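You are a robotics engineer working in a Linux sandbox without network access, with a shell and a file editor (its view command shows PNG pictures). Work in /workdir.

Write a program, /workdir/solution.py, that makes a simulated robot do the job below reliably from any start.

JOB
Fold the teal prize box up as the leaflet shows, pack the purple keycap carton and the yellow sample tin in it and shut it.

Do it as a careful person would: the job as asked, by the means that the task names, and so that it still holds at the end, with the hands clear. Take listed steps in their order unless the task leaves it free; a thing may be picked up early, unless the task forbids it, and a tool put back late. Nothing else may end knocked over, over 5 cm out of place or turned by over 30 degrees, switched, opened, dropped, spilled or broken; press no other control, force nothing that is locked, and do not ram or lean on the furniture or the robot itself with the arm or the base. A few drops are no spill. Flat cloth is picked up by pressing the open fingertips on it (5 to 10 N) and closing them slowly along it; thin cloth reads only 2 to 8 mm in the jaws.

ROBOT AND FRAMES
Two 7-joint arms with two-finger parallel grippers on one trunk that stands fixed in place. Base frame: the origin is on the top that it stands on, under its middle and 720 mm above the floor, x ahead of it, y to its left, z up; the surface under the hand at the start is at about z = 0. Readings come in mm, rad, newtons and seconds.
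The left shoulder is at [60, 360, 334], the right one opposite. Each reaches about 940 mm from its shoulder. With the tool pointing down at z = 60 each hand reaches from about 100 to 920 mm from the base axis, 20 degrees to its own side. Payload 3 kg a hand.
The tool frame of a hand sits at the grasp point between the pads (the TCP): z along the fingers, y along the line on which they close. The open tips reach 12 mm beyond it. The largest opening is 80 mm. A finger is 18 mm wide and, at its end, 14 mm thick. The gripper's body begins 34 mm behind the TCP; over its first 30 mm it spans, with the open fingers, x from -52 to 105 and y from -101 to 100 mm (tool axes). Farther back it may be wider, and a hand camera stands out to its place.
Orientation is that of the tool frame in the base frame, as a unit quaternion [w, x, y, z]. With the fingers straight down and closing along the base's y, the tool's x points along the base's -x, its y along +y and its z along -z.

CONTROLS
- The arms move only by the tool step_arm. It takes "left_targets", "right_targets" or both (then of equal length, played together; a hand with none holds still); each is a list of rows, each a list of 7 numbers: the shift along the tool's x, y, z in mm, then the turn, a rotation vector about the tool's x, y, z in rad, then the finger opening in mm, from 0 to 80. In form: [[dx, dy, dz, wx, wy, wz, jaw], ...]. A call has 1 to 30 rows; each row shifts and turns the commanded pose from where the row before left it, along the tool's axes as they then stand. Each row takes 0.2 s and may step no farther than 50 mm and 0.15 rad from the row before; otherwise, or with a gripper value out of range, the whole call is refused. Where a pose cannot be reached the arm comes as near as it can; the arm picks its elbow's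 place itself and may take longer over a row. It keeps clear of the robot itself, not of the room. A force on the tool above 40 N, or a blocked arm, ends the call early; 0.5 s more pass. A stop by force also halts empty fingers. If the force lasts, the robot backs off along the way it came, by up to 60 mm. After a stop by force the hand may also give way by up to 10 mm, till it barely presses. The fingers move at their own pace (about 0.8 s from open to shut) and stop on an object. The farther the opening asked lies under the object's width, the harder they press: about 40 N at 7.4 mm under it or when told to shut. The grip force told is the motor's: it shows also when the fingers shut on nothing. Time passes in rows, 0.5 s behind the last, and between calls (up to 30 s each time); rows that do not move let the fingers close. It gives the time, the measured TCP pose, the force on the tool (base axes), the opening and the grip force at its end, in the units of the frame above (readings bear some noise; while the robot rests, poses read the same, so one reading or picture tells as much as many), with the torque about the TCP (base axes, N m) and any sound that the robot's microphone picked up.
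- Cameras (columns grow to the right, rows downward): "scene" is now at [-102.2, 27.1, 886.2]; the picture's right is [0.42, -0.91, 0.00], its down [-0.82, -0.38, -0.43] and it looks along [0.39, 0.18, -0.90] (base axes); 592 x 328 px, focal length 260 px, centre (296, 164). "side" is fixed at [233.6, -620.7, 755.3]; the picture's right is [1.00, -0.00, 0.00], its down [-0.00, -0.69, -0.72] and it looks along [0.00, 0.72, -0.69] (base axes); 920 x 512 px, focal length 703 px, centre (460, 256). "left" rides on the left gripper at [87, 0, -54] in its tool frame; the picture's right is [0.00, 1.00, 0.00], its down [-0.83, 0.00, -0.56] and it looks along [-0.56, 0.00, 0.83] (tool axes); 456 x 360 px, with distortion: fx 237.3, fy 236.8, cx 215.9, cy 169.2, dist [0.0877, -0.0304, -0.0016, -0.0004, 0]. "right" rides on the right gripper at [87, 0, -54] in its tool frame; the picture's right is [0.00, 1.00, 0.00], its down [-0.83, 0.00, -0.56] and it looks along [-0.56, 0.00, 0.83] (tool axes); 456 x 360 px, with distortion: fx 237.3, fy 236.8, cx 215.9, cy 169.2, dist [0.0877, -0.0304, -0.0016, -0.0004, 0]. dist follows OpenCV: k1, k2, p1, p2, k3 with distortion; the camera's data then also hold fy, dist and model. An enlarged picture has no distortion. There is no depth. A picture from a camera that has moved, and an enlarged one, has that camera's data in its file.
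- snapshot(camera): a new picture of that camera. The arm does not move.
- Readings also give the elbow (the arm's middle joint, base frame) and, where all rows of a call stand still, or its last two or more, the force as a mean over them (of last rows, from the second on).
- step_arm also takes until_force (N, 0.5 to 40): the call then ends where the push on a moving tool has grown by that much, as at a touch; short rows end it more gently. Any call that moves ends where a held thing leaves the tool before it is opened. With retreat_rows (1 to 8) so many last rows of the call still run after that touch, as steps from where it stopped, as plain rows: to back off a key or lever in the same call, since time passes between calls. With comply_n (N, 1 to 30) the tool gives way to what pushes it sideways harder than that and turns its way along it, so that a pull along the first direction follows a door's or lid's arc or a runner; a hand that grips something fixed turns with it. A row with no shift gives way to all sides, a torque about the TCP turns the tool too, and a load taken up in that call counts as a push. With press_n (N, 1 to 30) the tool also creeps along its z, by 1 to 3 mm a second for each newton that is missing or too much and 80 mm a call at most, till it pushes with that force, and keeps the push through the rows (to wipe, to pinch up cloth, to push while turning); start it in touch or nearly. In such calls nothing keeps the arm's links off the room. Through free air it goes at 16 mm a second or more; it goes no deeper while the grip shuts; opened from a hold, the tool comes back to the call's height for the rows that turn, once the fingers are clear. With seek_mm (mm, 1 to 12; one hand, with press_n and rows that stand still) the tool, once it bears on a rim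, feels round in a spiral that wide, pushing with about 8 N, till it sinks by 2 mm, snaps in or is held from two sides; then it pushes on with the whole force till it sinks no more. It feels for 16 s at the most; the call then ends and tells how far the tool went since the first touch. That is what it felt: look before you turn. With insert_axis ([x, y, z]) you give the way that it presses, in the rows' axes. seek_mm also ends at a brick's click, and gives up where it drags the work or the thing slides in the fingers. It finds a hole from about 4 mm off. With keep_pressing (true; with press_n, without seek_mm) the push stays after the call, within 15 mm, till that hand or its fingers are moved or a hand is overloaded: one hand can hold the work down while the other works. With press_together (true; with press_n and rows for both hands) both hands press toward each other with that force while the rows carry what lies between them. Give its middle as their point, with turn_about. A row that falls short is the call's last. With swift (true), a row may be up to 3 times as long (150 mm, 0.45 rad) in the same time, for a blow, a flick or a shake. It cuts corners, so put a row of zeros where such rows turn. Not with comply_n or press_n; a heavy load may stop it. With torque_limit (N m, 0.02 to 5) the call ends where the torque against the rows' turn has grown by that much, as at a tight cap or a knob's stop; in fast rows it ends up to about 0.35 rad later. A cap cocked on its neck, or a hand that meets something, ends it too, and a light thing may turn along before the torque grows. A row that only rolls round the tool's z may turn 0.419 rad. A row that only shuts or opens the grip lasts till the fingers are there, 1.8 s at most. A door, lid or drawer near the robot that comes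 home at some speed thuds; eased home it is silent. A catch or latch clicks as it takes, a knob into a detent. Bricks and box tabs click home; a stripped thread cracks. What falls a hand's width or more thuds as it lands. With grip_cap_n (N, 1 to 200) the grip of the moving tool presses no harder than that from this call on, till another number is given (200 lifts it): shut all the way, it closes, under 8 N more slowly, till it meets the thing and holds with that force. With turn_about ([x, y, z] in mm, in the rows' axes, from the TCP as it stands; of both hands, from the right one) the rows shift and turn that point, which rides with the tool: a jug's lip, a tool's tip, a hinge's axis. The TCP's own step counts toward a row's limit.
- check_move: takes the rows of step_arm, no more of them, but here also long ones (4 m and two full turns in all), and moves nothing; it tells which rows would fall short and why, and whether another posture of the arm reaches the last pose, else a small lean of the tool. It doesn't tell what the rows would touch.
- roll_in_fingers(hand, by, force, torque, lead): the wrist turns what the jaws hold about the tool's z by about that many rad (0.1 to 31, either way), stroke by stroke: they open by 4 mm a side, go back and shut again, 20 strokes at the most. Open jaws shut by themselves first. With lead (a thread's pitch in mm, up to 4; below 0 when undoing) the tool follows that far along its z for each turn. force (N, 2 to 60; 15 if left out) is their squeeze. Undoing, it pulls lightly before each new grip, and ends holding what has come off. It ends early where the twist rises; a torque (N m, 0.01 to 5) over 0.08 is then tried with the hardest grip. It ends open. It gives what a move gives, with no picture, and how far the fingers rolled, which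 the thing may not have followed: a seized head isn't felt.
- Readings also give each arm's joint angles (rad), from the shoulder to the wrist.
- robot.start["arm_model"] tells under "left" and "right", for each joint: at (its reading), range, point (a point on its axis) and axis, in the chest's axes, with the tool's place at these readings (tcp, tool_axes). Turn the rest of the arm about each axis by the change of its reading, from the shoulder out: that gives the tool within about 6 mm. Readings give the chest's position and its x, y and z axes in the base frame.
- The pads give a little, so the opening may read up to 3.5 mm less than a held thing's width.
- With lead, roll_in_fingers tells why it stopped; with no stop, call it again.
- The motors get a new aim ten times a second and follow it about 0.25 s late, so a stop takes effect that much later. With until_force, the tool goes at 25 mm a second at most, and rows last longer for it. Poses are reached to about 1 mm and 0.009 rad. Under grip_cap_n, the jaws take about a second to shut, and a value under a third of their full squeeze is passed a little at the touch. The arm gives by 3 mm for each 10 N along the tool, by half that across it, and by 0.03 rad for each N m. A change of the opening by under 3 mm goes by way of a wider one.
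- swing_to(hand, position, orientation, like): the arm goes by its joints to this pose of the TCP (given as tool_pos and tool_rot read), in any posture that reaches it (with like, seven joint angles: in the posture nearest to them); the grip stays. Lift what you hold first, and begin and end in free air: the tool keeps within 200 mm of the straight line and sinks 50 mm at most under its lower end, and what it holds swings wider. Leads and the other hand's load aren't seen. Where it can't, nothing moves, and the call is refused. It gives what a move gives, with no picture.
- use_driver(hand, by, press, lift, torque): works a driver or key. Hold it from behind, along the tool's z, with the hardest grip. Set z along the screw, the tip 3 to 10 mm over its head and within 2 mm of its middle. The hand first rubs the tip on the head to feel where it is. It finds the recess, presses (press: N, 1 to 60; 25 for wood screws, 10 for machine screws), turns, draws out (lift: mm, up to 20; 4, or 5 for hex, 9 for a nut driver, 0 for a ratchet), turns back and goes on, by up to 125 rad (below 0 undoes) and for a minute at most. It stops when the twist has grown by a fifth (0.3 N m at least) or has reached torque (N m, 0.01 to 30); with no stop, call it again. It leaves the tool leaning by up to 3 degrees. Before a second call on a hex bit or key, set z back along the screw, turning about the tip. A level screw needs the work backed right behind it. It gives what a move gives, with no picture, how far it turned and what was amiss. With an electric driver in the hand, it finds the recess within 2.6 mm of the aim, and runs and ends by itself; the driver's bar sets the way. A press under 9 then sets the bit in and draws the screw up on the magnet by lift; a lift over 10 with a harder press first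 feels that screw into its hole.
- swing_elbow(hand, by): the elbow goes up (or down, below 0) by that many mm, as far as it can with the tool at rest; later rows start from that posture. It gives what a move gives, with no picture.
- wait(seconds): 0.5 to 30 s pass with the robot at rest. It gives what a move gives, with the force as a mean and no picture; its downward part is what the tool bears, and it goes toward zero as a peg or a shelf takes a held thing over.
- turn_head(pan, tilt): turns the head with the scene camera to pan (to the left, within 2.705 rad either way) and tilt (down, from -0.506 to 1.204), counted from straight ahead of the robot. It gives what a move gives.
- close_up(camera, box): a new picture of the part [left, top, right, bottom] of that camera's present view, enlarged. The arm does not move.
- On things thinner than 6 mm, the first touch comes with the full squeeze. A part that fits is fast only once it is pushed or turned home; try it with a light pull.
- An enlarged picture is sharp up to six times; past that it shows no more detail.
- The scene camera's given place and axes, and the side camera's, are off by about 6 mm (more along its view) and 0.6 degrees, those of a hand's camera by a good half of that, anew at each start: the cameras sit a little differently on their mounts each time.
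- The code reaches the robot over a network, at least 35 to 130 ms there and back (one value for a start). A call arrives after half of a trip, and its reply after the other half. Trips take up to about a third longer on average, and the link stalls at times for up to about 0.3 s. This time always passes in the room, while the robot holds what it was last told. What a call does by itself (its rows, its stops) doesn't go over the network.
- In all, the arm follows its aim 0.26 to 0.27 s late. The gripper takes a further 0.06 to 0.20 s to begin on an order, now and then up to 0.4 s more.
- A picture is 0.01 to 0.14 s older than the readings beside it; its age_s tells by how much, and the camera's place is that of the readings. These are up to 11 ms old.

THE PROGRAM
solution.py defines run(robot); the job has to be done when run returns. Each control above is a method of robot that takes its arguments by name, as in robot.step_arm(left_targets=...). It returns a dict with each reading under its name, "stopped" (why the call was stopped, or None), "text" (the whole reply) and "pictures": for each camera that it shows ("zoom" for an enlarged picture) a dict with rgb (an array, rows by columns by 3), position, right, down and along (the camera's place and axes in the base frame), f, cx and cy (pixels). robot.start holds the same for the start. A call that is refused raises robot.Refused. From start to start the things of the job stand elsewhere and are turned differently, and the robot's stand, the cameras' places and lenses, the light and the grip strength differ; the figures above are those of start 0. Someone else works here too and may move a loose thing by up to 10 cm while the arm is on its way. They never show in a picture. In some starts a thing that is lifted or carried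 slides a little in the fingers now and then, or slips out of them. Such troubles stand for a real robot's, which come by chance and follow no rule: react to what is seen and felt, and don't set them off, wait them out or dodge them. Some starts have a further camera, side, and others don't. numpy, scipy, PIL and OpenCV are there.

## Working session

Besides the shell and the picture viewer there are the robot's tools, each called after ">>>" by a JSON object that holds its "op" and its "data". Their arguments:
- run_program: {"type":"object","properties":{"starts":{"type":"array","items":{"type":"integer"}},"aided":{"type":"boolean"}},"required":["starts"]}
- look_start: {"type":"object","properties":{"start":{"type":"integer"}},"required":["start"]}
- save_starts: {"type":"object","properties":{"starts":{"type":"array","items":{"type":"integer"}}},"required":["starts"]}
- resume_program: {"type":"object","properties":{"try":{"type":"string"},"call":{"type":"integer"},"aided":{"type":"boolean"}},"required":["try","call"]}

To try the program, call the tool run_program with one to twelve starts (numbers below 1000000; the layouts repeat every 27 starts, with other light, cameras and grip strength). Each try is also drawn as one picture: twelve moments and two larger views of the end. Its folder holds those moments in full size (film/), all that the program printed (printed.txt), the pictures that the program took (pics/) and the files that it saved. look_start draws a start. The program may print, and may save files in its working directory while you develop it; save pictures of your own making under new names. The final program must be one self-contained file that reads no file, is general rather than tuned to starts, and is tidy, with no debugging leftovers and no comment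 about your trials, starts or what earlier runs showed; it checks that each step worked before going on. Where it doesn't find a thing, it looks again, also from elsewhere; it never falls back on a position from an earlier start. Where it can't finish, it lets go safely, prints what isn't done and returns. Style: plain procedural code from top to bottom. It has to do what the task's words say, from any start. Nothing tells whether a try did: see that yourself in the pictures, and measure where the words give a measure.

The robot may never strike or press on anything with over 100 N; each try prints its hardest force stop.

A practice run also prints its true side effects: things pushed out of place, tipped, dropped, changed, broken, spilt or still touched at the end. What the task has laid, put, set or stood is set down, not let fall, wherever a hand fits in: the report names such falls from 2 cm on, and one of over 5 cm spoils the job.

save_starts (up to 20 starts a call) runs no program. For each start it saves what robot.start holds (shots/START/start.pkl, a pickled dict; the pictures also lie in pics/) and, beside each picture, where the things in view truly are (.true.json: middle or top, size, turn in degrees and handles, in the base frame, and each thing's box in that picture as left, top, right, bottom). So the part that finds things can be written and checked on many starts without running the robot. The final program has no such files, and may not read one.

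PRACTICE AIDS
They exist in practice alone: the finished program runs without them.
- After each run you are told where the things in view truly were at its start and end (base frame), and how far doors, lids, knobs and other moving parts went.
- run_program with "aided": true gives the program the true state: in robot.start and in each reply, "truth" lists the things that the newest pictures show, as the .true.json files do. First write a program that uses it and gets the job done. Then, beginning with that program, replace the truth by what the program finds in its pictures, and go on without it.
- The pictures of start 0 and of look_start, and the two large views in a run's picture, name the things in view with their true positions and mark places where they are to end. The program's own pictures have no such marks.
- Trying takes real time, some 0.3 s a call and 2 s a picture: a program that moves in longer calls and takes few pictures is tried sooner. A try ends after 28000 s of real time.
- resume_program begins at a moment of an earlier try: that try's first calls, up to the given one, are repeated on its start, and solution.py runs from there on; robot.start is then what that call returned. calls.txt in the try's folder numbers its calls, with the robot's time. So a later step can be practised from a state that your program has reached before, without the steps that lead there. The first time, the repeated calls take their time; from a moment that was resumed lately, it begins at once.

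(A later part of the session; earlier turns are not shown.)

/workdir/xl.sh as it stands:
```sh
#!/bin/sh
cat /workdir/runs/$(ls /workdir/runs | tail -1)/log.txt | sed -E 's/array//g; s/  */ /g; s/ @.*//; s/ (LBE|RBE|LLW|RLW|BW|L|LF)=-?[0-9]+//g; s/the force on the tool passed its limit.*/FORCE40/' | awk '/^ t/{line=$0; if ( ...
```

>>> {"op": "resume_program", "data": {"try": "063_start0", "call": 436, "aided": true}}

```text
start 0: the program ran to its end; ended at 812 s after 6 calls; force stops 1, the hardest at 46 N; side effects: tee orange was pushed out of place; picture: runs/066_start0/film.png
truly, at the start (base frame, mm): teal prize box middle [246.0, 215.0, 2.0], turned 149.0 degrees; purple keycap carton middle [407.0, 18.0, 16.0], turned 23.0 degrees; teal prize box inside top [245.0, 213.0, 3.0], turned 149.0 degrees; yellow sample tin middle [482.0, 50.0, 16.0], turned 23.0 degrees; prizes board middle [448.0, 23.0, 4.0], turned 23.0 degrees; teal prize box inner wall middle [329.0, 354.0, 2.0], turned to -0.0 degrees (shut 90.0, open 0.0); teal prize box wall top middle [314.0, 329.0, 2.0], turned to -0.0 degrees (shut 90.0, open 0.0); teal prize box left front ear middle [398.0, 243.0, 2.0], turned to -0.0 degrees (shut 90.0, open 0.0); teal prize box front wall middle [299.0, 303.0, 2.0], turned to -0.0 degrees (shut 90.0, open 0.0); teal prize box left side middle [345.0, 155.0, 2.0], turned to -0.0 degrees (shut 90.0, open 0.0); orange t-shirt middle [361.0, -231.0, 28.0]; teal prize box left back ear middle [292.0, 67.0, 2.0], turned to 0.0 degrees (shut 90.0, open 0.0); teal prize box right front ear middle [199.0, 362.0, 2.0], turned to -0.0 degrees (shut 90.0, open 0.0)
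truly, at the end (base frame, mm): teal prize box middle [280.0, 283.0, 2.0], turned -10.0 degrees; purple keycap carton middle [407.0, 18.0, 16.0], turned 23.0 degrees; teal prize box inside top [281.0, 284.0, 3.0], turned -10.0 degrees; yellow sample tin middle [482.0, 50.0, 16.0], turned 23.0 degrees; teal prize box right front ear middle [332.0, 193.0, 33.0], turned to 78.9 degrees (shut 90.0, open 0.0); teal prize box right back ear middle [380.0, 367.0, 30.0], turned to 23.8 degrees (shut 90.0, open 0.0); teal prize box right side middle [374.0, 266.0, 28.0], turned to 78.6 degrees (shut 90.0, open 0.0); teal prize box front wall middle [262.0, 181.0, 6.0], turned to 9.6 degrees (shut 90.0, open 0.0); teal prize box wall top middle [257.0, 152.0, 11.0], turned to 1.2 degrees (shut 90.0, open 0.0); teal prize box back wall middle [298.0, 384.0, 2.0], turned to -0.1 degrees (shut 90.0, open 0.0); teal prize box left front ear middle [203.0, 219.0, 33.0], turned to 83.5 degrees (shut 90.0, open 0.0); teal prize box inner wall middle [252.0, 124.0, 17.0], turned to 0.6 degrees (shut 90.0, open 0.0); teal prize box right lid wing middle [420.0, 466.0, 1.0], turned to 0.5 degrees (shut 90.0, open 0.0); teal prize box left back ear middle [230.0, 369.0, 33.0], turned to 83.4 degrees (shut 90.0, open 0.0); teal prize box left side middle [188.0, 299.0, 28.0], turned to 80.5 degrees (shut 90.0, open 0.0); teal prize box lid middle [315.0, 481.0, 1.0], turned to -0.0 degrees (shut 90.0, open 0.0)
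truly, parts that move: teal prize box inner wall turns from 90 (shut) to 0 (open) degrees: -0 at the start, -0 to 0.6 on the way, 0.6 at the end; teal prize box wall top turns from 90 (shut) to 0 (open) degrees: -0 at the start, -0 to 1.2 on the way, 1.2 at the end; teal prize box left front ear turns from 90 (shut) to 0 (open) degrees: -0 at the start, -0 to 83.5 on the way, 83.5 at the end; teal prize box front wall turns from 90 (shut) to 0 (open) degrees: -0 at the start, -0 to 9.6 on the way, 9.6 at the end; teal prize box left side turns from 90 (shut) to 0 (open) degrees: -0 at the start, -0 to 80.5 on the way, 80.5 at the end; teal prize box left back ear turns from 90 (shut) to 0 (open) degrees: 0 at the start, 0 to 83.4 on the way, 83.4 at the end; teal prize box right front ear turns from 90 (shut) to 0 (open) degrees: -0 at the start, -0 to 78.9 on the way, 78.9 at the end; teal prize box right back ear turns from 90 (shut) to 0 (open) degrees: 23.8 at the start, 23.8 to 23.8 on the way, 23.8 at the end
the right hand was stopped or fell short
```

```bash
cd /workdir && ./xl.sh
```

```text
  > start FW=10 IW=1 LFE=84 LS=80 RFE=79 RS=79 WT=1
 t811 r [ 69.8 -37. 102.9] e [0. 0. 0.] F [ 0.6 -0.4 0.4] j 57.6 STOP row 7 (left hand): FORCE40
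 t811 r [ 69.8 -37. 102.9] e [0. 0. 0.] F [ 0.6 -0.4 0.4] j 57.6 STOP row 7 (left hand): FORCE40 PRINT the right hand was stopped or fell short
 t811 r [ 69.8 -37. 102.9] e [0. 0. 0.] F [ 0.6 -0.4 0.4] j 57.6 STOP row 7 (left hand): FORCE40 [([0.1, 0.1, 0. ]), ([-0.1, -0. , -0.2])]
 t811 r [ 69.8 -37. 102.9] e [0. 0. 0.] F [ 0.6 -0.4 0.4] j 57.6 STOP row 7 (left hand): FORCE40  > end FW=10 IW=1 LFE=84 LS=80 RFE=79 RS=79 WT=1
```

```bash
cd /workdir && ls && wc -l src/*.py && cat mk.sh xr.sh xl.sh s.sh d.sh && cat src/x_roll.py
```

```text
__pycache__
arm.py
d.sh
exp.py
fake.py
feas.py
feas1.py
fk.sh
geo.py
k2.py
kin.py
l.sh
last.sh
lg.sh
lib0.py
maps.py
mk.sh
mont.py
ov.py
pics
pr.py
pr2.py
prim.py
runs
s.sh
shots
solution.py
src
start0
t.py
tmp
vis.py
xl.sh
xr.sh
   132 src/a_kin.py
    70 src/b_box.py
   120 src/c_move.py
   224 src/d2_see.py
   221 src/d3_room.py
   235 src/d_plan.py
    58 src/dbg.py
   345 src/e_steps.py
   397 src/f_do.py
   171 src/g_run.py
    23 src/truth_room.py
    85 src/x_common.py
    29 src/x_exp.py
    35 src/x_roll.py
  2145 total
#!/bin/sh
cd /workdir/src; cat a_kin.py b_box.py c_move.py d_plan.py d2_see.py d3_room.py e_steps.py f_do.py g_run.py dbg.py $1 > ../solution.py; python3 -m py_compile ../solution.py
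#!/bin/sh
cd /workdir; ./mk.sh x_roll.py; echo "ERR = np.array([${1:-0,0,0}.])" >> solution.py; echo "$2" >> solution.py
#!/bin/sh
cat /workdir/runs/$(ls /workdir/runs | tail -1)/log.txt | sed -E 's/array//g; s/  */ /g; s/ @.*//; s/ (LBE|RBE|LLW|RLW|BW|L|LF)=-?[0-9]+//g; s/the force on the tool passed its limit.*/FORCE40/' | awk '/^ t/{line=$0; if ($0 ~ /FORCE|click/) print; next} {print line, $0}' | cut -c1-150
#!/bin/sh
# summary of a run folder
grep -E "^(LOOK|PRIZE|PLAN|PLACE|SLIDE|NOROUTE|PRINT|  REFUSED)|FORCE40|passed its limit|out of reach|click" runs/$1/log.txt | sed -E "s/ \{'(holder|worker)'.*//; s/array//g; s/  */ /g; s/np.float64//g" | cut -c1-${2:-200}
#!/bin/sh
# d.sh run t0 t1 : detail between sim times
awk -v a=$2 -v b=$3 '{ if (match($1,/^t[0-9]+$/)) t=substr($1,2)+0; if (t>=a && t<=b) print }' runs/$1/log.txt | grep -v "swing dq 0.0" | sed -E 's/the force on the tool passed its limit.*/FORCE40/; s/STOP row ([0-9]+) .*(changed by|line|push).*/TOUCH \1/; s/array//g; s/  */ /g; s/\((left|right) hand\): //' | cut -c1-${4:-180}


def setup(robot):
    state.update(robot=robot, random=np.random.default_rng(0), clicks=0, held=None, pose=np.zeros(3), bends={},
                 prizes={}, heights=np.zeros(SHAPE[:2]), mounts=np.zeros((3, 6)), whites=np.ones((3, 3), 'f4'))
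    note(robot.start)
    state['aim'] = {hand: tool_pose(hand) for hand in HANDS}
    state['jaw'] = {hand: float(np.clip(round(reading(hand, 'opening').item()), 0, 80)) for hand in HANDS}
    state['passed'], state['refused'] = ({hand: [] for hand in HANDS} for _ in range(2))
    for c in CAMERAS: absorb(robot.snapshot(camera=c))
    state['pose'] = true_pose(); state['bends'] = true_bends()


def matching(step):
    def off(hand, o):
        p, R = on_box(*o['keys'][2 if 'way' in o else 0]); return np.linalg.norm((p - aim(hand)[0])[:2]) + 100 * np.abs(R - aim(hand)[1]).sum()
    plan = {}
    for name in ('holder', 'worker'):
        hand, o = min(((h, o) for h in HANDS for o in step[name]), key=lambda x: off(*x)); plan[name] = dict(o, hand=hand)
    return plan


def run(robot):
    global travel, check_box
    setup(robot); ang('start')
    state['pose'] = state['pose'] + pose_axes(state['pose']) @ ERR
    state['bends']['front wall'] = max(state['bends']['front wall'], 16)
    plan = matching(roll_step(state['bends']))
    travel = check_box = lambda *a: None
    for role in plan.values(): role['q'] = [HOME]
    try:
        take_places(plan); roll_front(plan); leave_places(plan)
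    except Trouble as why:
        print(why); back_off()
    note(robot.wait(seconds=1)); log([reading(h, 'mean force') for h in HANDS]); ang('end')
```

```bash
cd /workdir && cat src/e_steps.py
```

```text
# ---------------------------------------------------------------- what each step asks of the two hands

U, V = np.eye(3)[:2]
HOLD_JAW = 76.
LEAN = 20.
LID_JAW = 56.
ROLL_JAW = 58.
SLIP = 4.
SPREAD = 96.
GRIP_HEIGHT = 6.
HOLDS = [(lean, shift, skew) for lean in (0, 10, -10, 20, -20, 30, -30, -38, -45) for shift in (0, 14, -14, 26, -26)
         for skew in (0, 13, -13, 26, -26)]


def hovering(p, R, height=None):
    return np.append(p[:2], max(height or HOVER, p[2] + 45)), R


def about(name, point, angle):
    """A point turned about a wall's crease, the way that the wall folds."""
    part = PANELS[name]
    return part['hinge'] + turned(part['axis'], angle) @ (point - part['hinge'])


def holder_options(spots, away, bends, facings, leans=(0, 15, 28, 42), jaw=HOLD_JAW):
    """Ways to press the card onto the table with open fingertips, leaning away from the other hand.

    Once the back wall is creased, the lid stands in the air: the fingers rock it down, and the tray rises meanwhile.
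    """
    options = []
    for spot in spots:
        raised = bends.get('back wall', 0.) * (spot[1] > 77)
        F, t = panel_frames(bends)['lid' if raised else 'floor']
        walls = (rim_points(bends) - t) @ F
        for facing in facings:
            for lean in leans:
                R = tool(facing, away * lean)
                p = tip_at(spot + 3 * UP, R, jaw)
                if abs(R[2, 1]) < 0.01 and body_gap(p, R, walls, jaw) > 2:
                    contact = spot + 3 * UP + (p - tip_at(spot + 3 * UP, R, jaw, V)) * [0, 1, 0]
                    arc = [p + about('back wall', contact, angle) - contact for angle in np.arange(raised + 10, 5, -5)] if raised > 12 else []
                    options.append({'keys': [hovering((arc + [p])[0], R, hover_over(bends)), (p, R)], 'spot': spot, 'arc': arc,
                                    'jaw': jaw, 'cost': lean / 6})
    return options


def hover_over(bends):
    return max(HOVER, rim_points(bends)[:, 2].max() + 35)


def against(part, angle, R, lap):
    """Tool position that puts the closed fingertips behind a panel that stands at this angle, lap below its edge."""
    out = part['out']
    lean = np.degrees(np.arcsin(-R[:, 2] @ out))
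    ray, back = (turned(part['axis'], angle) @ d for d in (out, -UP))
    edge = part['hinge'] + part['reach'] * ray + 1.5 * back
    corner = edge + lap * (R[:, 2] if angle < 90 - lean else -ray)
    half = PAD[::-1] @ np.abs(part['axis'] @ R[:, :2])
    corner = corner + back * max(0, 2 * half * np.sin(np.radians(angle + lean - 180)))
    return corner - TIP * R[:, 2] + half * np.cross(part['axis'], R[:, 2])


def flat_step(name, peak, bends):
    """Lift a flat panel by its edge and push it over."""
    part = PANELS[name]
    out, side = part['out'], part['axis']
    middle = part['hinge'] * [1, 1, 0] + (16 * V if 'wing' in name else 0)
    part = dict(part, hinge=middle + 1.5 * UP)
    depth = middle @ out - (PANELS[part['parent']]['outline'] @ out).min()
    spots = [middle - out * d for d in (depth - 13, depth - 36, depth - 60)]
    workers = []
    for facing in (out, -out):
        upright, leaning = tool(facing), tool(facing, out * LEAN)
        p = tip_at(middle + out * (part['reach'] + 6), upright, toward=-out)
        keys = [hovering(p, upright, hover_over(bends)), (p, upright), (against(part, 50, upright, 0) - 5 * out, upright), (against(part, 25, leaning, 10), leaning),
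                (against(part, peak, leaning, 15), leaning)]
        workers.append({'keys': keys, 'spot': p * [1, 1, 0], 'name': name, 'out': out, 'part': part, 'peak': peak})
    return {'holder': holder_options(spots, -out, bends, (out, -out)), 'worker': workers}


def far_holders(bends, toward):
    """Ways to hold the sheet by its lid end (toward 1) or its front end (toward -1)."""
    options = []
    for v in ((150, 200, 250) if toward > 0 else (-150, -172)):
        options += holder_options([v * V], toward * V, bends, (V, -V), (0, 15, 30))
        for sign in (1, -1):
            for u in (0, 55) if toward > 0 else ():
                options += holder_options([max(v, 185) * V + sign * u * U], sign * U, bends, (U, -U), (0, 25))
    return options


def on_ear(name, angle, facing, side=83.):
    """Tool pose that has an ear between the fingers when it stands at this angle."""
    ear = PANELS[name]
    wall = PANELS[ear['parent']]
    F, t = panel_frames({ear['parent']: side, name: angle})[name]
    x, z = facing * ear['out'], -wall['out']
    return F @ (131 * wall['out'] + 114 * ear['out'] + 1.5 * UP) + t, F @ np.column_stack([x, np.cross(z, x), z])


def ear_step(name, bends):
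    workers = []
    for facing in (1, -1):
        keys = [on_ear(name, angle, facing) for angle in (0, 45, 90, 148, 90)]
        workers.append({'keys': [hovering(*keys[0]), *keys, hovering(*keys[-1])], 'spot': np.zeros(3), 'name': name,
                        'facing': facing, 'jaw': 44})
    return {'holder': far_holders(bends, -PANELS[name]['out'][1]), 'worker': workers}


def tipped(name, p, R, angle):
    """A tool pose that rides with the tray as it tips onto a wall."""
    return about(name, p, -angle), turned(PANELS[name]['axis'], -angle) @ R


def tip_step(name, peak, grips, bends):
    """One hand holds the tray by a side and tips it over the crease of its front or back wall, which the table then bends.

    The front wall is too short for that, so the other hand holds it down.
    """
    out, walls = PANELS[name]['out'], rim_points(bends)
    swept = np.array([about(name, point, -angle) for point in walls for angle in (5, peak / 2, peak)])
    step = {'worker': [], 'raised': np.vstack([swept[::4], rim_points({name: 15})])}
    for cost, (v, lean) in enumerate(grips):
        for sign in (1, -1):
            for facing in (V, -V):
                p, R = np.array([sign * 89.5, v, 47.]), tool(facing, -lean * out)
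                keys = [tipped(name, p, R, angle) for angle in np.linspace(0, peak, 4)]
                if body_gap(p, R, walls) > 2 and body_gap(*keys[-1], PANELS[name]['rim']) > 12:
                    step['worker'].append({'keys': [hovering(p, R), *keys], 'spot': 130 * out, 'jaw': 44, 'name': name, 'peak': peak, 'cost': cost})
    if name == 'front wall':
        step['holder'] = [option for option in holder_options([-118 * V], -V, bends, (V, -V), (18, 24, 32, 42), 10)
                          if body_gap(*option['keys'][1], swept) > 0]
    return step


def behind_inner_wall(front, inner):
    """Where a fingertip's corner pushes on the inner wall when the front wall and the inner wall stand at these angles to the table."""
    F, t = panel_frames({'front wall': front, 'wall top': 0.7 * (inner - front), 'inner wall': 0.3 * (inner - front)})['inner wall']
    along = np.interp(inner, [80, 100, 120, 165], [48.7, 33.7, 33.7, 52])
    return F @ [0, -136.3 - along, 0] + t - np.interp(inner, [80, 100], [15, 0]) * UP


def pusher(corner):
    """Tool position that puts the outer corner of the open hand's leading finger at a point."""
    return corner + TIP * UP - (PAD[1] + ROLL_JAW / 2) * V


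def roll_step(bends):
    """One hand holds a side upright by pinching it, while the other rolls the front wall up and the inner wall over the ears."""
    front, bend = bends['front wall'] - 6, bends.get('wall top', 0) + bends.get('inner wall', 0)
    way = [(angle, angle + bend + min(angle - front, 28) / 2) for angle in np.arange(front, 90, 3.5)]
    way += [(90, inner) for inner in np.arange(way[-1][1] + 3, 183, 3)]
    way = [pusher(behind_inner_wall(front, min(inner, 180))) for front, inner in way]
    way = [way[0] - 12 * V + 8 * UP * (front + bend > 120), *way]
    workers, holders = [], []
    for facing in (1, -1):
        R = tool(facing * U)
        for sign in (1, -1):
            keys = [(p + sign * 60 * U, R) for p in (way[0], way[len(way) // 2], way[-1], np.array([0, -73, 22]))]
            spread = np.array([sign * SPREAD, -18, 47.]), R
            workers.append({'keys': [hovering(*spread), spread, hovering(*keys[0], hover_over(bends) - 20), *keys, hovering(*keys[-1])],
                            'spot': -130 * V, 'jaw': ROLL_JAW, 'shift': sign * 60 * U, 'way': way})
            for lean in (0, 15, 30):
                p, R = np.array([sign * 89.5, 54, 45.]), tool(facing * V, lean * V)
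                holders.append({'keys': [hovering(p, R), (p, R)], 'spot': np.zeros(3), 'pinch': True, 'jaw': 44, 'press': 20, 'cost': lean / 6})
    return {'holder': holders, 'worker': workers}


def on_prize(bottom, facing, lean, shift, skew):
    """Tool pose on a prize whose length lies along v, gripped this far from its middle toward the camera."""
    R = turned(UP, skew) @ tool(facing * V, facing * lean * V)
    return tip_at(bottom + facing * shift * V + GRIP_HEIGHT * UP, R), R


def best_pick(name, holds, least):
    """The best way for a hand to take a prize with one of these holds, if it scores enough."""
    pose = state['prizes'][name]
    tops = np.vstack([CELLS[cells_within(other, PRIZES[each]['size'])] + 24 * UP for each, other in state['prizes'].items()])
    options = []
    for lean, shift, skew in holds:
        for facing in (1, -1):
            p, R = on_prize(7 * UP, facing, lean, shift, skew)
            if body_gap(placed(pose, p), pose_axes(pose) @ R, tops) > 8:
                options.append({'keys': [(p + 62 * UP, R), (p, R)], 'spot': np.zeros(3), 'hold': (lean, shift, skew),
                                'jaw': 80 if skew else 70, 'cost': abs(lean) / 2.5 + abs(shift) / 6 + abs(skew) / 2})
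    update_map(with_prizes=False)
    score, plan = assignments({'worker': options}, pose[None])[0]
    update_map()
    return plan['worker'] if score > least else None


def box_places(name, hold):
    walls = rim_points(state['bends'])
    poses = [on_prize(np.array([PRIZES[name]['across'], 0, 3.]), facing, *hold) for facing in (1, -1)]
    return [{'keys': [(p + 105 * UP, R), (p, R)], 'spot': np.zeros(3)} for p, R in poses
            if not hold[2] and min(body_gap(p + lift * UP, R, walls) for lift in (10, 25, 40)) > 0]


def table_places(name, hold):
    spots = POSES[::2, ::2, ::4].reshape(-1, 3) - state['pose'] * UP
    flat = spots * [1, 1, 0]
    room = np.min([lookup(state['ground'], flat), lookup(state['table'], flat), lookup(state['space'], flat + 150 * UP) - 90,
                   lookup(signed_distance(cells_under_box()), flat) - 15], 0)
    spots[:, :2] = ((flat - state['pose'] * [1, 1, 0]) @ pose_axes(state['pose']))[:, :2]
    cost = np.linalg.norm((flat - state['prizes'][name])[:, :2], axis=1) / 60 + np.clip(90 - room, 0, None)
    p, R = on_prize(np.zeros(3), 1, *hold)
    return [{'keys': [(placed(spots[i], p + 105 * UP), pose_axes(spots[i]) @ R), (placed(spots[i], p), pose_axes(spots[i]) @ R)],
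             'spot': np.zeros(3), 'cost': cost[i] - cost.min()} for i in np.argsort(cost)[:150]]


def put_step(name):
    """Putting a prize into the box. If no grip that suits the box gets at it, it is first put on a free spot of the table."""
    pick = state['held'] or best_pick(name, [hold for hold in HOLDS if box_places(name, hold)], 5) or best_pick(name, HOLDS, -50)
    if not pick:
        raise Trouble('no hand can get at the %s' % name)
    return {'worker': box_places(name, pick['hold']) or table_places(name, pick['hold']), 'hands': (pick['hand'],), 'pick': pick}


def on_lid(back, lid, R, lap):
    """Tool position that puts the closed fingertips behind the lid, lap from its front edge, at these folding angles."""
    part = PANELS['lid']
    return against(dict(part, hinge=about('back wall', part['hinge'], back)), back + lid, R, lap)


def astride_lid(lid, R):
    """Tool position with one open finger behind the back wall and the other on the lid, which stands at this angle."""
    across = np.cross(R[:, 2], U) * np.sign(np.cross(R[:, 2], U)[2])
    middle = (78 + SLIP) * V + LID_JAW / 2 * across * V
    edges = middle + np.outer([LID_JAW / 2, LID_JAW / 2 + PAD[1]], across)
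    heights = 54.6 + (76.5 - edges[:, 1]) / np.tan(np.radians(lid)) + 1.5 / np.sin(np.radians(lid))
    return middle + UP * (heights - edges[:, 2]).max() - TIP * R[:, 2]


def on_flap(lid, flap, R, down):
    """Tool position that puts the fingertips' upper edge on the outside of the flap, this far down from its crease."""
    F, t = panel_frames({'back wall': 90, 'lid': lid, 'lid flap': flap})['lid flap']
    return F @ [0, 272.7 + down, 0] + t - TIP * R[:, 2] + PAD[0] * R[:, 0] + SLIP * V


def lid_step(bends):
    """One hand holds the front wall down and then steers the flap, while the other pushes the lid over."""
    workers, holders = [], []
    for facing in (U, -U):
        R = tool(facing, 36 * V)
        keys = [(on_lid(back, lid, R, 10), R) for back, lid in ((bends['back wall'], 0), (89, 25))]
        workers.append({'keys': [hovering(keys[0][0] + 25 * V, R, hover_over(bends)), *keys, (astride_lid(92, R), R)],
                        'spot': np.zeros(3)})
    R = tool(-V, -36 * V)
    for u in (0, 22, -22):
        p = tip_at(np.array([u, -66, 55.]), R, 56, V)
        holders.append({'keys': [hovering(p, R), (p, R), (on_flap(60, 55, R, 28) + u * U, R)], 'spot': np.zeros(3), 'arc': [],
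                        'jaw': 56, 'press': 14, 'cost': abs(u) / 10})
    return {'holder': holders, 'worker': workers}


# ---------------------------------------------------------------- where the box can go

def pose_distance(a, b):
    return np.sqrt(((a - b)[..., :2] ** 2).sum(-1) + (200 * wrapped((a - b)[..., 2])) ** 2)


def box_room(least, bends):
    """Gap between the box and the things around, the robot's stand and the table's edge."""
    rim = rim_points(bends)
    return np.min([least(state['ground'], rim), least(state['table'], PANELS['floor']['outline'] * 0.6 + 25 * V),
                   least(state['stand'], np.vstack([rim[rim[:, 2] > 4][::2], np.zeros(3)]))], 0)


def room_at(poses, bends):
    return box_room(lambda field, points: lookup(field, placed(poses, points)).min(-1), bends)


def grips(bends, tilts=(0, 24, -24)):
    """Ways to pinch a panel that stands up, as a handle to slide the box by."""
    walls = rim_points(bends)
    options = []
    for name, shifts in (('left side', (0, 40, -40)), ('right side', (0, 40, -40)), ('left lid wing', (15,)),
                         ('right lid wing', (15,)), ('lid flap', (0, 45, -45)), ('front wall', (0, 50, -50))):
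        if not 60 < bends.get(name, 0) < 125 or name == 'front wall' and not is_done('inner wall'):
            continue
        part, (F, t) = PANELS[name], panel_frames({name: max(bends[name], 90)})[name]
        lean = -part['out'] * max(bends[name] - 90, 0)
        for shift in shifts:
            point = part['hinge'] + part['out'] * (part['reach'] - 9) + shift * np.abs(part['axis'])
            p = F @ point + t + (3.4 * V if name == 'front wall' else 0)
            for facing, tilt in [(sign * part['axis'], tilt) for sign in (1, -1) for tilt in tilts]:
                R = tool(facing, lean) @ turned(V, tilt)
                if body_gap(p, R, walls) > 2:
                    options.append({'keys': [hovering(p, R), (p, R)], 'spot': np.zeros(3), 'name': name,
                                    'cost': abs(shift) / 20 + abs(tilt) / 4 + 4 * ('lid' in name)})
    return options or pressing_grips()


def is_flat():
    return 'name' not in grips(state['bends'])[0]


def pressing_grips():
    """Ways to drag the flat sheet by pressing on one of its small panels, which turn best under the fingers."""
    options = []
    for u, v, jaw, cost in ((99, 203, 76, 0), (116, 102, 26, 8), (116, -102, 26, 8), (116, 0, 76, 20)):
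        for spot in (np.array([u, v, 3.]), np.array([-u, v, 3.])):
            for facing, lean in ((U, 0), (-U, 0), (U, 20), (-U, 20), (U, -25), (-U, -25)):
                R = tool(facing, facing * lean)
                p = tip_at(spot, R, jaw)
                options.append({'keys': [hovering(p, R), (p, R)], 'spot': spot, 'jaw': jaw, 'cost': cost + abs(lean) / 8})
    return options


def pose_graph(bends):
    """Effort of sliding the box from its pose to each pose of the grid, the way back from each, and the room there."""
    room = box_room(least_over_grid, bends)
    reach = (np.hypot(CELLS[..., 0] - SHOULDER[0], np.abs(CELLS[..., 1]) + SHOULDER[1]) - 200) / 5
    handles = [np.minimum(least_over_grid(state['space'][..., 9] - 36, p + BALLS[6][2:9, :3] * [1, 1, 0] @ R.T),
                          least_over_grid(reach, p[None])) for p, R in (option['keys'][1] for option in grips(bends, (0,)))]
    price = 1 + np.clip(20 - room, 0, None) ** 2 / 40 + 3 * np.clip(4 - room, 0, None) + np.clip(12 - np.max(handles, 0), 0, None)
    index = np.arange(room.size).reshape(room.shape)
    least = min(room_at(state['pose'], bends), 0) - 15
    links = []
    for shift in np.argwhere(np.ones((3, 3, 3)))[14:] - 1:
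        target = np.roll(index, -shift, (0, 1, 2))
        inside = (np.abs(POSES.reshape(-1, 3)[target] - POSES)[..., :2].max(-1) < 30) & (np.minimum(room, room.flat[target]) > least)
        length = np.linalg.norm(shift * [20, 20, 35])
        links.append((length * (price + price.flat[target])[inside] / 2, index[inside], target[inside]))
    apart = pose_distance(POSES, state['pose'])
    near = apart < 42
    links.append((apart[near] * price[near] + 1e-3, np.full(near.sum(), room.size), index[near]))
    weight, a, b = map(np.concatenate, zip(*links))
    graph = sparse.csr_matrix((weight, (a, b)), shape=(room.size + 1,) * 2)
    effort, before = csgraph.dijkstra(graph, directed=False, indices=room.size, return_predecessors=True)
    return effort[:-1], before[:-1], room.ravel()


def way_to(goal, before):
    """A smoothed row of poses from the box's pose to a pose of the grid."""
    way = []
    while goal < len(before):
        way.insert(0, POSES.reshape(-1, 3)[goal])
        goal = before[goal]
    way = np.array([state['pose'], *way])
    way[:, 2] = np.unwrap(way[:, 2])
    way[1:-1] = (way[:-2] + 2 * way[1:-1] + way[2:]) / 4
    return way
```

```bash
cd /workdir && cat src/f_do.py
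```

```text
# ---------------------------------------------------------------- working on the box

def at(point):
    return placed(state['pose'], point)


def toward(direction):
    return pose_axes(state['pose']) @ direction


def touch(hand, shift, force=2.):
    """Move slowly until something is felt; returns where the tool then is."""
    if not move(hand, [aim(hand)[0] + shift], step=0.8, until_force=force):
        raise Trouble('the %s hand felt nothing where it should have' % hand)
    return tool_pose(hand)[0]


def take_places(plan):
    """Bring the hands over their work, and hold the card down with the holding one."""
    goals = {role['hand']: role['q'][0] for role in sorted(plan.values(), key=lambda role: -np.abs(role['q'][0] - HOME)[:2].sum())}
    travel({hand: HOME for hand in HANDS if hand not in goals} | goals)
    for role in plan.values():
        move(role['hand'], [on_box(*role['keys'][0])], role.get('jaw', 0))
    check_box(goals)
    if 'holder' not in plan:
        return
    holder = plan['holder']
    hand, (p, R) = holder['hand'], on_box(*holder['keys'][1])
    if holder.get('pinch'):
        pinch(hand, p, R)
    else:
        if holder['arc']:
            move(hand, list(at(np.array(holder['arc']))) + [p + 8 * UP] * 2 + [p + 4 * UP])
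            ang('rocked')  #D
        else:
            lower(hand, p + 4 * UP, R)
        touch(hand, -11 * UP, 4)
    stay(hand, 6, press_n=holder.get('press', 26), insert_axis=(-R[2]).tolist(), keep_pressing=True)


def pinch(hand, p, R):
    """Take a standing panel firmly between the fingers."""
    move(hand, [(p - depth * R[:, 2], R) for depth in (36, 24)])
    settle(hand)
    move(hand, [p - depth * R[:, 2] for depth in (10, 3, 0, 0)])
    move(hand, [p] * 5, 0)
    ang('pinched')  #D
    if not 1.2 < reading(hand, 'opening') < 13:
        raise Trouble('the %s hand did not get hold of the card' % hand)


def leave_places(plan):
    for name in ('worker', 'holder')[:len(plan)]:
        role = plan[name]
        hand = role['hand']
        if role.get('pinch'):
            move(hand, [aim(hand)[0]] * 2, 30)
        if role.get('arc'):
            move(hand, list(at(np.array(role['arc'][::-1]))))
        rise(hand, role['keys'][0][0][2])
        move(hand, [on_box(*role['keys'][0])])


def back_off():
    """After a mishap, let go of the card and lift the hands clear, the higher one first."""
    state['aim'] = {hand: tool_pose(hand) for hand in HANDS}
    for hand in sorted(HANDS, key=lambda hand: -aim(hand)[0][2]):
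        height = hover_over(state['bends'])
        if aim(hand)[0][2] < height - 10:
            try:
                if hand in free_hands() and 1 < reading(hand, 'opening') < 24:
                    stay(hand, 2, jaw=26)
                rise(hand, height)
            except Trouble:
                move(hand, [aim(hand)[0] - 30 * aim(hand)[1][:, 2]])


def feel_edge(hand, p, R, out):
    """From p beside the card, feel for its edge just over the table. Returns the tool's place there."""
    lower(hand, p + 3 * UP, R)
    p = p + 1.2 * UP
    move(hand, [p + UP, p, p - out])
    felt = touch(hand, -16 * out + UP * np.clip(p[2] - tool_pose(hand)[0][2], -0.5, 1))
    return aim(hand)[0] + UP * np.clip(TIP + 0.9 - felt[2], -1, 0.5)


def lever_up(role, rest):
    """Squeeze a panel by its edge, lead that up and let it spring back. Returns by how much the edge was felt off its place."""
    hand, part, out = role['hand'], role['part'], toward(role['out'])
    p, R = on_box(*role['keys'][1])

    def edge_at(angle, squeeze):
        return toward(turned(part['axis'], angle) @ ((part['reach'] - squeeze) * part['out'] - 1.5 * UP))

    for attempt in range(3):
        start = feel_edge(hand, p + 2 * attempt * out, R, out) - edge_at(rest, 0)
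        error = out * ((start + edge_at(0, 0) - p) @ out + 6)
        log('    edge error', error @ out)  #D
        move(hand, [start + edge_at(rest, squeeze) for squeeze in (2, 4.5, 6.5, 6.5)])
        move(hand, [start + edge_at(angle, np.interp(angle, [0, 20, 50], [6.5, 8.5, 6.5]))
                    for angle in rest + (50 - rest) * np.linspace(0.1, 1, 11) ** 1.4])
        ang('lifted')  #D
        if reading(hand, 'contact_force') @ out > 2.5:
            move(hand, [start + edge_at(angle, (angle - 50) / 4.7) for angle in np.linspace(50, 22, 6)] + [start + edge_at(22, -9)])
            ang('rest')  #D
            return error
        rest = max(rest, 4)
    raise Trouble('the fingers slip off the edge')


def fold_flat(plan):
    """Raise a flat panel, get the fingers behind it, and push it over far enough for it to stay up."""
    role = plan['worker']
    hand, part, peak, leaning = role['hand'], role['part'], role['peak'], role['keys'][3][1]
    rest, error = state['bends'].get(role['name'], 0.), 0.

    def behind(angle, gap=0.):
        lap = np.interp(angle, [22, 60, 125, 170], [8, 15, 15, 6])
        p, R = on_box(against(part, angle, leaning, lap) + gap * part['out'], leaning)
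        return p + error, R

    if rest < 25:
        rest, error = 22., lever_up(role, max(rest - 4, 0))
    else:
        lower(hand, *behind(rest, 16))
    move(hand, [behind(rest, 7), behind(rest, 2)], step=8)
    move(hand, [behind(angle, -1) for angle in np.arange(rest, 70, 4)] + [
        behind(angle) for angle in (*np.arange(max(rest, 74), peak - 18, 6), *np.linspace(peak - 15, peak, 6))])
    ang('peak')  #D
    note(state['robot'].wait(seconds=7))
    rest = 0.65 * (peak - 16) - 12
    move(hand, [behind(angle) for angle in np.linspace(peak, rest, 7)] + [behind(rest, 8)])
    move(hand, [(aim(hand)[0] + 40 * UP, on_box(*role['keys'][1])[1])])
    ang('done')  #D


def best_grip(way):
    """The hand, grip and posture that take the box farthest along a row of poses."""
    options = grips(state['bends'])
    best = (-99., None)
    for hand in free_hands():
        found = ways(hand, options, way[:1], 80).get(0)
        if found is None:
            continue
        other = chain(OTHER[hand], HOME)[2]
        p, R = (np.array([options[i]['keys'][1][k] for i in found['choice']]) for k in (0, 1))
        spots = np.array([options[i]['spot'] for i in found['choice']])
        q, room = found['q'][:, 1], np.minimum(found['room'], ball_gap(found['balls'], other).min(-1) - 4).clip(None, ROOMY)
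        for count, pose in enumerate(way[1:], 2):
            q = follow(hand, q, placed(pose, p), pose_axes(pose) @ R)
            free, balls = freedom(hand, q)
            room = np.min([room, free, ball_gap(balls, other) - 4, lookup(state['table'], placed(pose, spots)) - 20], 0)
            lifted = freedom(hand, follow(hand, q, placed(pose, p) + 70 * UP, pose_axes(pose) @ R))[0]
            score = 40 * count / len(way) + 10 * (count == len(way)) + np.minimum(room, lifted) - found['cost'] / 2
            score[np.minimum(room, lifted) < 3] = -99
            i = score.argmax()
            if score[i] > best[0]:
                best = score[i], dict(options[found['choice'][i]], hand=hand, q=found['q'][i], way=way[:count])
    if best[1] is None:
        raise Trouble('no hand can take hold of the box to slide it')
    return best[1]


def slide(way):
    """Slide the box some way along a row of poses, by a standing panel or, while it is flat, by pressing on it."""
    flat = is_flat()
    role = best_grip(way[:6] if flat else way)
    hand, way, (p, R) = role['hand'], role['way'], role['keys'][1]
    log('SLIDE', hand, role.get('name', role['spot']), len(way), way[-1] * [1, 1, 57.3])  #D
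    travel({OTHER[hand]: HOME, hand: role['q'][0]})
    move(hand, [on_box(*role['keys'][0])], role.get('jaw', 40))
    check_box([hand])
    if flat:
        lower(hand, *on_box(p + 4 * UP, R))
        touch(hand, -11 * UP)
        press = {'press_n': 15, 'insert_axis': (-R[2]).tolist()}
        stay(hand, 3, **press)
        for pose in way[1:]:
            move(hand, [(np.append(placed(pose, p)[:2], aim(hand)[0][2]), pose_axes(pose) @ R)], step=4, turn=0.03, **press)
            state['pose'] = pose
        lag = np.clip(np.degrees(way[-1, 2] - way[0, 2]), -5, 5)
        move(hand, [(aim(hand)[0], turned(UP, lag) @ aim(hand)[1])], turn=0.03, **press)
    else:
        pinch(hand, *on_box(p, R))
        poses = [(placed(pose, p + 2 * UP), pose_axes(pose) @ R) for pose in (state['pose'], *way[1:])]
        try:
            move(hand, poses + [poses[-1][0] - 2 * UP] * 2, step=25, turn=0.1)
        finally:
            axes = aim(hand)[1] @ R.T
            state['pose'] = np.append((aim(hand)[0] - axes @ p)[:2], np.arctan2(axes[1, 0], axes[0, 0]))
        move(hand, [aim(hand)[0]] * 3, 30)
    rise(hand)
    ang('let go')  #D


def fold_ear(plan):
    """Take an ear loosely between the fingers and swing it round its crease, far enough for it to stay."""
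    role = plan['worker']
    hand = role['hand']

    def arc(start, end):
        return [on_box(*on_ear(role['name'], angle, role['facing'])) for angle in np.linspace(start, end, int(abs(end - start) / 7) + 2)]

    p, R = arc(0, 0)[0]
    lower(hand, p, R)
    stay(hand, 3)
    move(hand, [p] * 4, 5.5)
    ang('forked')  #D
    move(hand, arc(0, 148))
    note(state['robot'].wait(seconds=5))
    ang('peak')  #D
    move(hand, arc(148, 86))
    move(hand, [aim(hand)[0]] * 2, 22)
    ang('done')  #D


def tip_tray(plan):
    """Tip the tray onto a wall and set it down again, which leaves that wall raised."""
    role = plan['worker']
    hand, (p, R) = role['hand'], role['keys'][1]
    pinch(hand, *on_box(p, R))
    way = [on_box(*tipped(role['name'], p, R, angle)) for angle in np.linspace(0, role['peak'], 20)]
    move(hand, way)
    ang('tipped')  #D
    move(hand, way[:8:-1])
    if 'holder' in plan:
        rise(plan['holder']['hand'])
    move(hand, way[8::-1])
    ang('back')  #D
    stay(hand, 2, jaw=30)
    ang('done')  #D


def roll_front(plan):
    """Roll the front wall, its top and the inner wall over the ears, then pinch and press them till the tabs click.

    The free side is first pushed out a little. That lifts its ear's corner above the groove of the crease, where it would catch.
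    """
    role = plan['worker']
    hand, (spread, R) = role['hand'], on_box(*role['keys'][1])
    inside = spread - 0.4 * toward(role['shift'])
    lower(hand, inside, R)
    move(hand, [spread] * 6, step=4)
    ang('spread')  #D
    move(hand, [inside, inside + 58 * UP, on_box(*role['keys'][2]), on_box(*role['keys'][2])], step=20)
    ang('spread')  #D
    arc = [pusher(np.array([0, -55 + 37 * np.cos(a), 57 - 37 * np.sin(a)])) for a in np.radians(np.arange(0, 53, 4))]
    way = list(at(np.array([*role['way'], *arc, *np.linspace(arc[-1], pusher(np.array([0, -35., 12])), 6)]) + role['shift']))
    lower(hand, way[0], R)
    move(hand, [way[0] + k * (way[1] - way[0]) for k in (0.3, 0.6)])
    for k in range(len(way) - 30, len(way), SPLIT):  #D
        move(hand, way[1 if k == len(way) - 30 else k:k + SPLIT])  #D
        ang(k)  #D
    way = way[-1:] * 2  #D
    move(hand, way[1:])

    def astride(jaw, roll=0.):
        tilted = turned(toward(U), roll) @ R
        return at(np.array([0, -77.5 + jaw / 2, 12]) + role['shift']) - TIP * tilted[:, 2], tilted

    for jaw in (44, 26):
        move(hand, [astride(jaw)] * 3, jaw)
    clicks = state['clicks']
    for rolls in ((), (4, 8, 0, -4), (8, 0, -8)):
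        move(hand, [astride(14)] * 6, 0)
        ang('pinched')  #D
        for roll in rolls:
            move(hand, [astride(10, roll)] * 2, turn=0.03)
            ang(roll)  #D
        move(hand, [astride(10)] * 5, 8, turn=0.03)
        ang('light')  #D
        stay(hand, 12, press_n=28)
        ang('pressed')  #D
        stay(hand, 3, jaw=22)
        ang('done')  #D
        if state['clicks'] > clicks:
            return
        move(hand, [aim(hand)[0] + 16 * UP] * 3, 26)
        settle(hand)
        move(hand, [astride(26)] * 2, step=4)
    raise Trouble('the tabs do not click')


def free_hands():
    return [hand for hand in HANDS if not state['held'] or state['held']['hand'] != hand]


def holds_prize(hand):
    return 36 < reading(hand, 'opening') < 58


def pick_up(name, role):
    """Look at a prize from above, feel for what it lies on, and lift it."""
    hand, pose = role['hand'], state['prizes'][name]
    travel({OTHER[hand]: HOME, hand: role['q'][0]})
    (above, R), (p, _) = role['keys']
    views = []
    for higher in (0, 50):
        move(hand, [(placed(pose, above + higher * UP), pose_axes(pose) @ R)], role['jaw'])
        views.append(picture(hand))
        seen = find_prize(views, name, cells_within(pose, (90, 90)))
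        trace_prize(name, seen, views)  #D
        if seen is not None:
            break
    else:
        raise Trouble('the %s is not where it was' % name)
    seen[2] = pose[2] + wrapped(2 * (seen[2] - pose[2])) / 2
    if pose_distance(seen * [1, 1, 0.4], pose * [1, 1, 0.4]) > 30:
        raise Trouble('the %s has been moved' % name)
    p, R = placed(seen, p), pose_axes(seen) @ R
    lower(hand, p, R)
    if touch(hand, -18 * UP, 3)[2] > p[2] - 1.5:
        raise Trouble('the fingers are not beside the %s' % name)
    move(hand, [aim(hand)[0] + GRIP_HEIGHT * UP])
    stay(hand, 1, jaw=0)
    ang('gripped')  #D
    if not holds_prize(hand):
        stay(hand, 1, jaw=role['jaw'])
        raise Trouble('the %s hand did not get hold of the %s' % (hand, name))
    state['held'] = dict(role, name=name, origin=(p, R))
    move(hand, [aim(hand)[0] + 8 * UP, np.append(p[:2], above[2])], step=15)
    if not holds_prize(hand):
        raise Trouble('the %s slipped out of the fingers' % name)


def set_down(hand, p, R):
    """Lower the held prize till it rests on something near this pose, and let go."""
    if not holds_prize(hand):
        raise Trouble('the prize slipped out of the fingers')
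    move(hand, [(p + 70 * UP, R)])
    move(hand, [p + 26 * UP], step=10)
    touch(hand, -36 * UP, 4)
    ang('set down %.1f' % (aim(hand)[0][2] - p[2]))  #D
    state['held'] = None
    stay(hand, 2, jaw=reading(hand, 'opening') + 8)


def put_in(plan):
    set_down(plan['worker']['hand'], *on_box(*plan['worker']['keys'][1]))


def shut_lid(plan):
    """Push the lid over from behind, back the box up, steer the flap in from the front, and press the lid home."""
    rear, front = plan['worker']['hand'], plan['holder']['hand']
    R = plan['worker']['keys'][-1][1]
    holding, S = plan['holder']['keys'][1]
    raised, flap, across = state['bends']['back wall'], state['bends']['lid flap'], holding[0] * U

    def behind(total, gap=0.):
        back = np.interp(total, [raised, 85, 115], [raised, 77, 89])
        return at(on_lid(back, total - back, R, np.interp(total, [60, 100], [10, 30])) + gap * V)

    def thumb(lid, flap, down):
        return at(on_flap(lid, flap, S, down) + across)

    def lid_to(angle):
        move(rear, [at(astride_lid(angle, R))], step=2.5)
        ang('lid %d' % angle)  #D

    move(rear, [behind(raised, 25) + 30 * UP, behind(raised - 4, 14), behind(raised, 6)], step=20)
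    move(rear, [behind(total) for total in np.linspace(raised, 120, 25)])
    ang(120)  #D
    move(rear, [at(astride_lid(36, R))], LID_JAW, step=8)
    ang(36)  #D
    lid_to(46)
    move(front, [at(holding + [0, -14, 9]), at(holding + [0, -55, 12]), at(holding + [0, -55, 65])])
    settle(front)
    ang('off')  #D
    lid_to(63)
    move(front, [thumb(63, flap - 4, 26) - depth * toward(S[:, 2]) for depth in (22, 12, 6, 0)])
    for k in range(3):
        move(front, [thumb(63, angle, 26) for angle in np.linspace(flap, 104, 15)[5 * k:5 * k + 5]])
        ang('bent')  #D
    for lid, angle, down in ((67, 107, 32), (71, 106, 28), (76, 104, 26), (82, 100, 17)):
        move(front, [thumb(min(lid - 4, 76), angle, down)], step=3)
        ang('thumb')  #D
        lid_to(lid)
    move(front, [aim(front)[0] + toward(np.array(shift, float)) for shift in ((0, -4, 0), (0, -9, 1), (0, -25, 5), (0, -25, 45))])
    ang('let go')  #D
    lid_to(87)
    lid_to(92)
    top = at(tip_at(across + [0, -42, 57], S))
    move(front, [top + 40 * UP, top + 32 * UP])
    move(front, [top + 12 * UP], step=3)
    ang('half')  #D
    move(front, [top - 14 * UP], step=1.5, until_force=14)
    ang('down')  #D
    note(state['robot'].wait(seconds=6))
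    ang('pressed')  #D
    move(front, [aim(front)[0] + 15 * UP, aim(front)[0] + 50 * UP])
    ang('up')  #D
    move(rear, [aim(rear)[0] + 5 * UP] * 4)
    ang('lifted')  #D
    move(rear, [aim(rear)[0] + toward(V) * shift + UP * shift for shift in (3, 8, 25)])
    ang('clear')  #D
```

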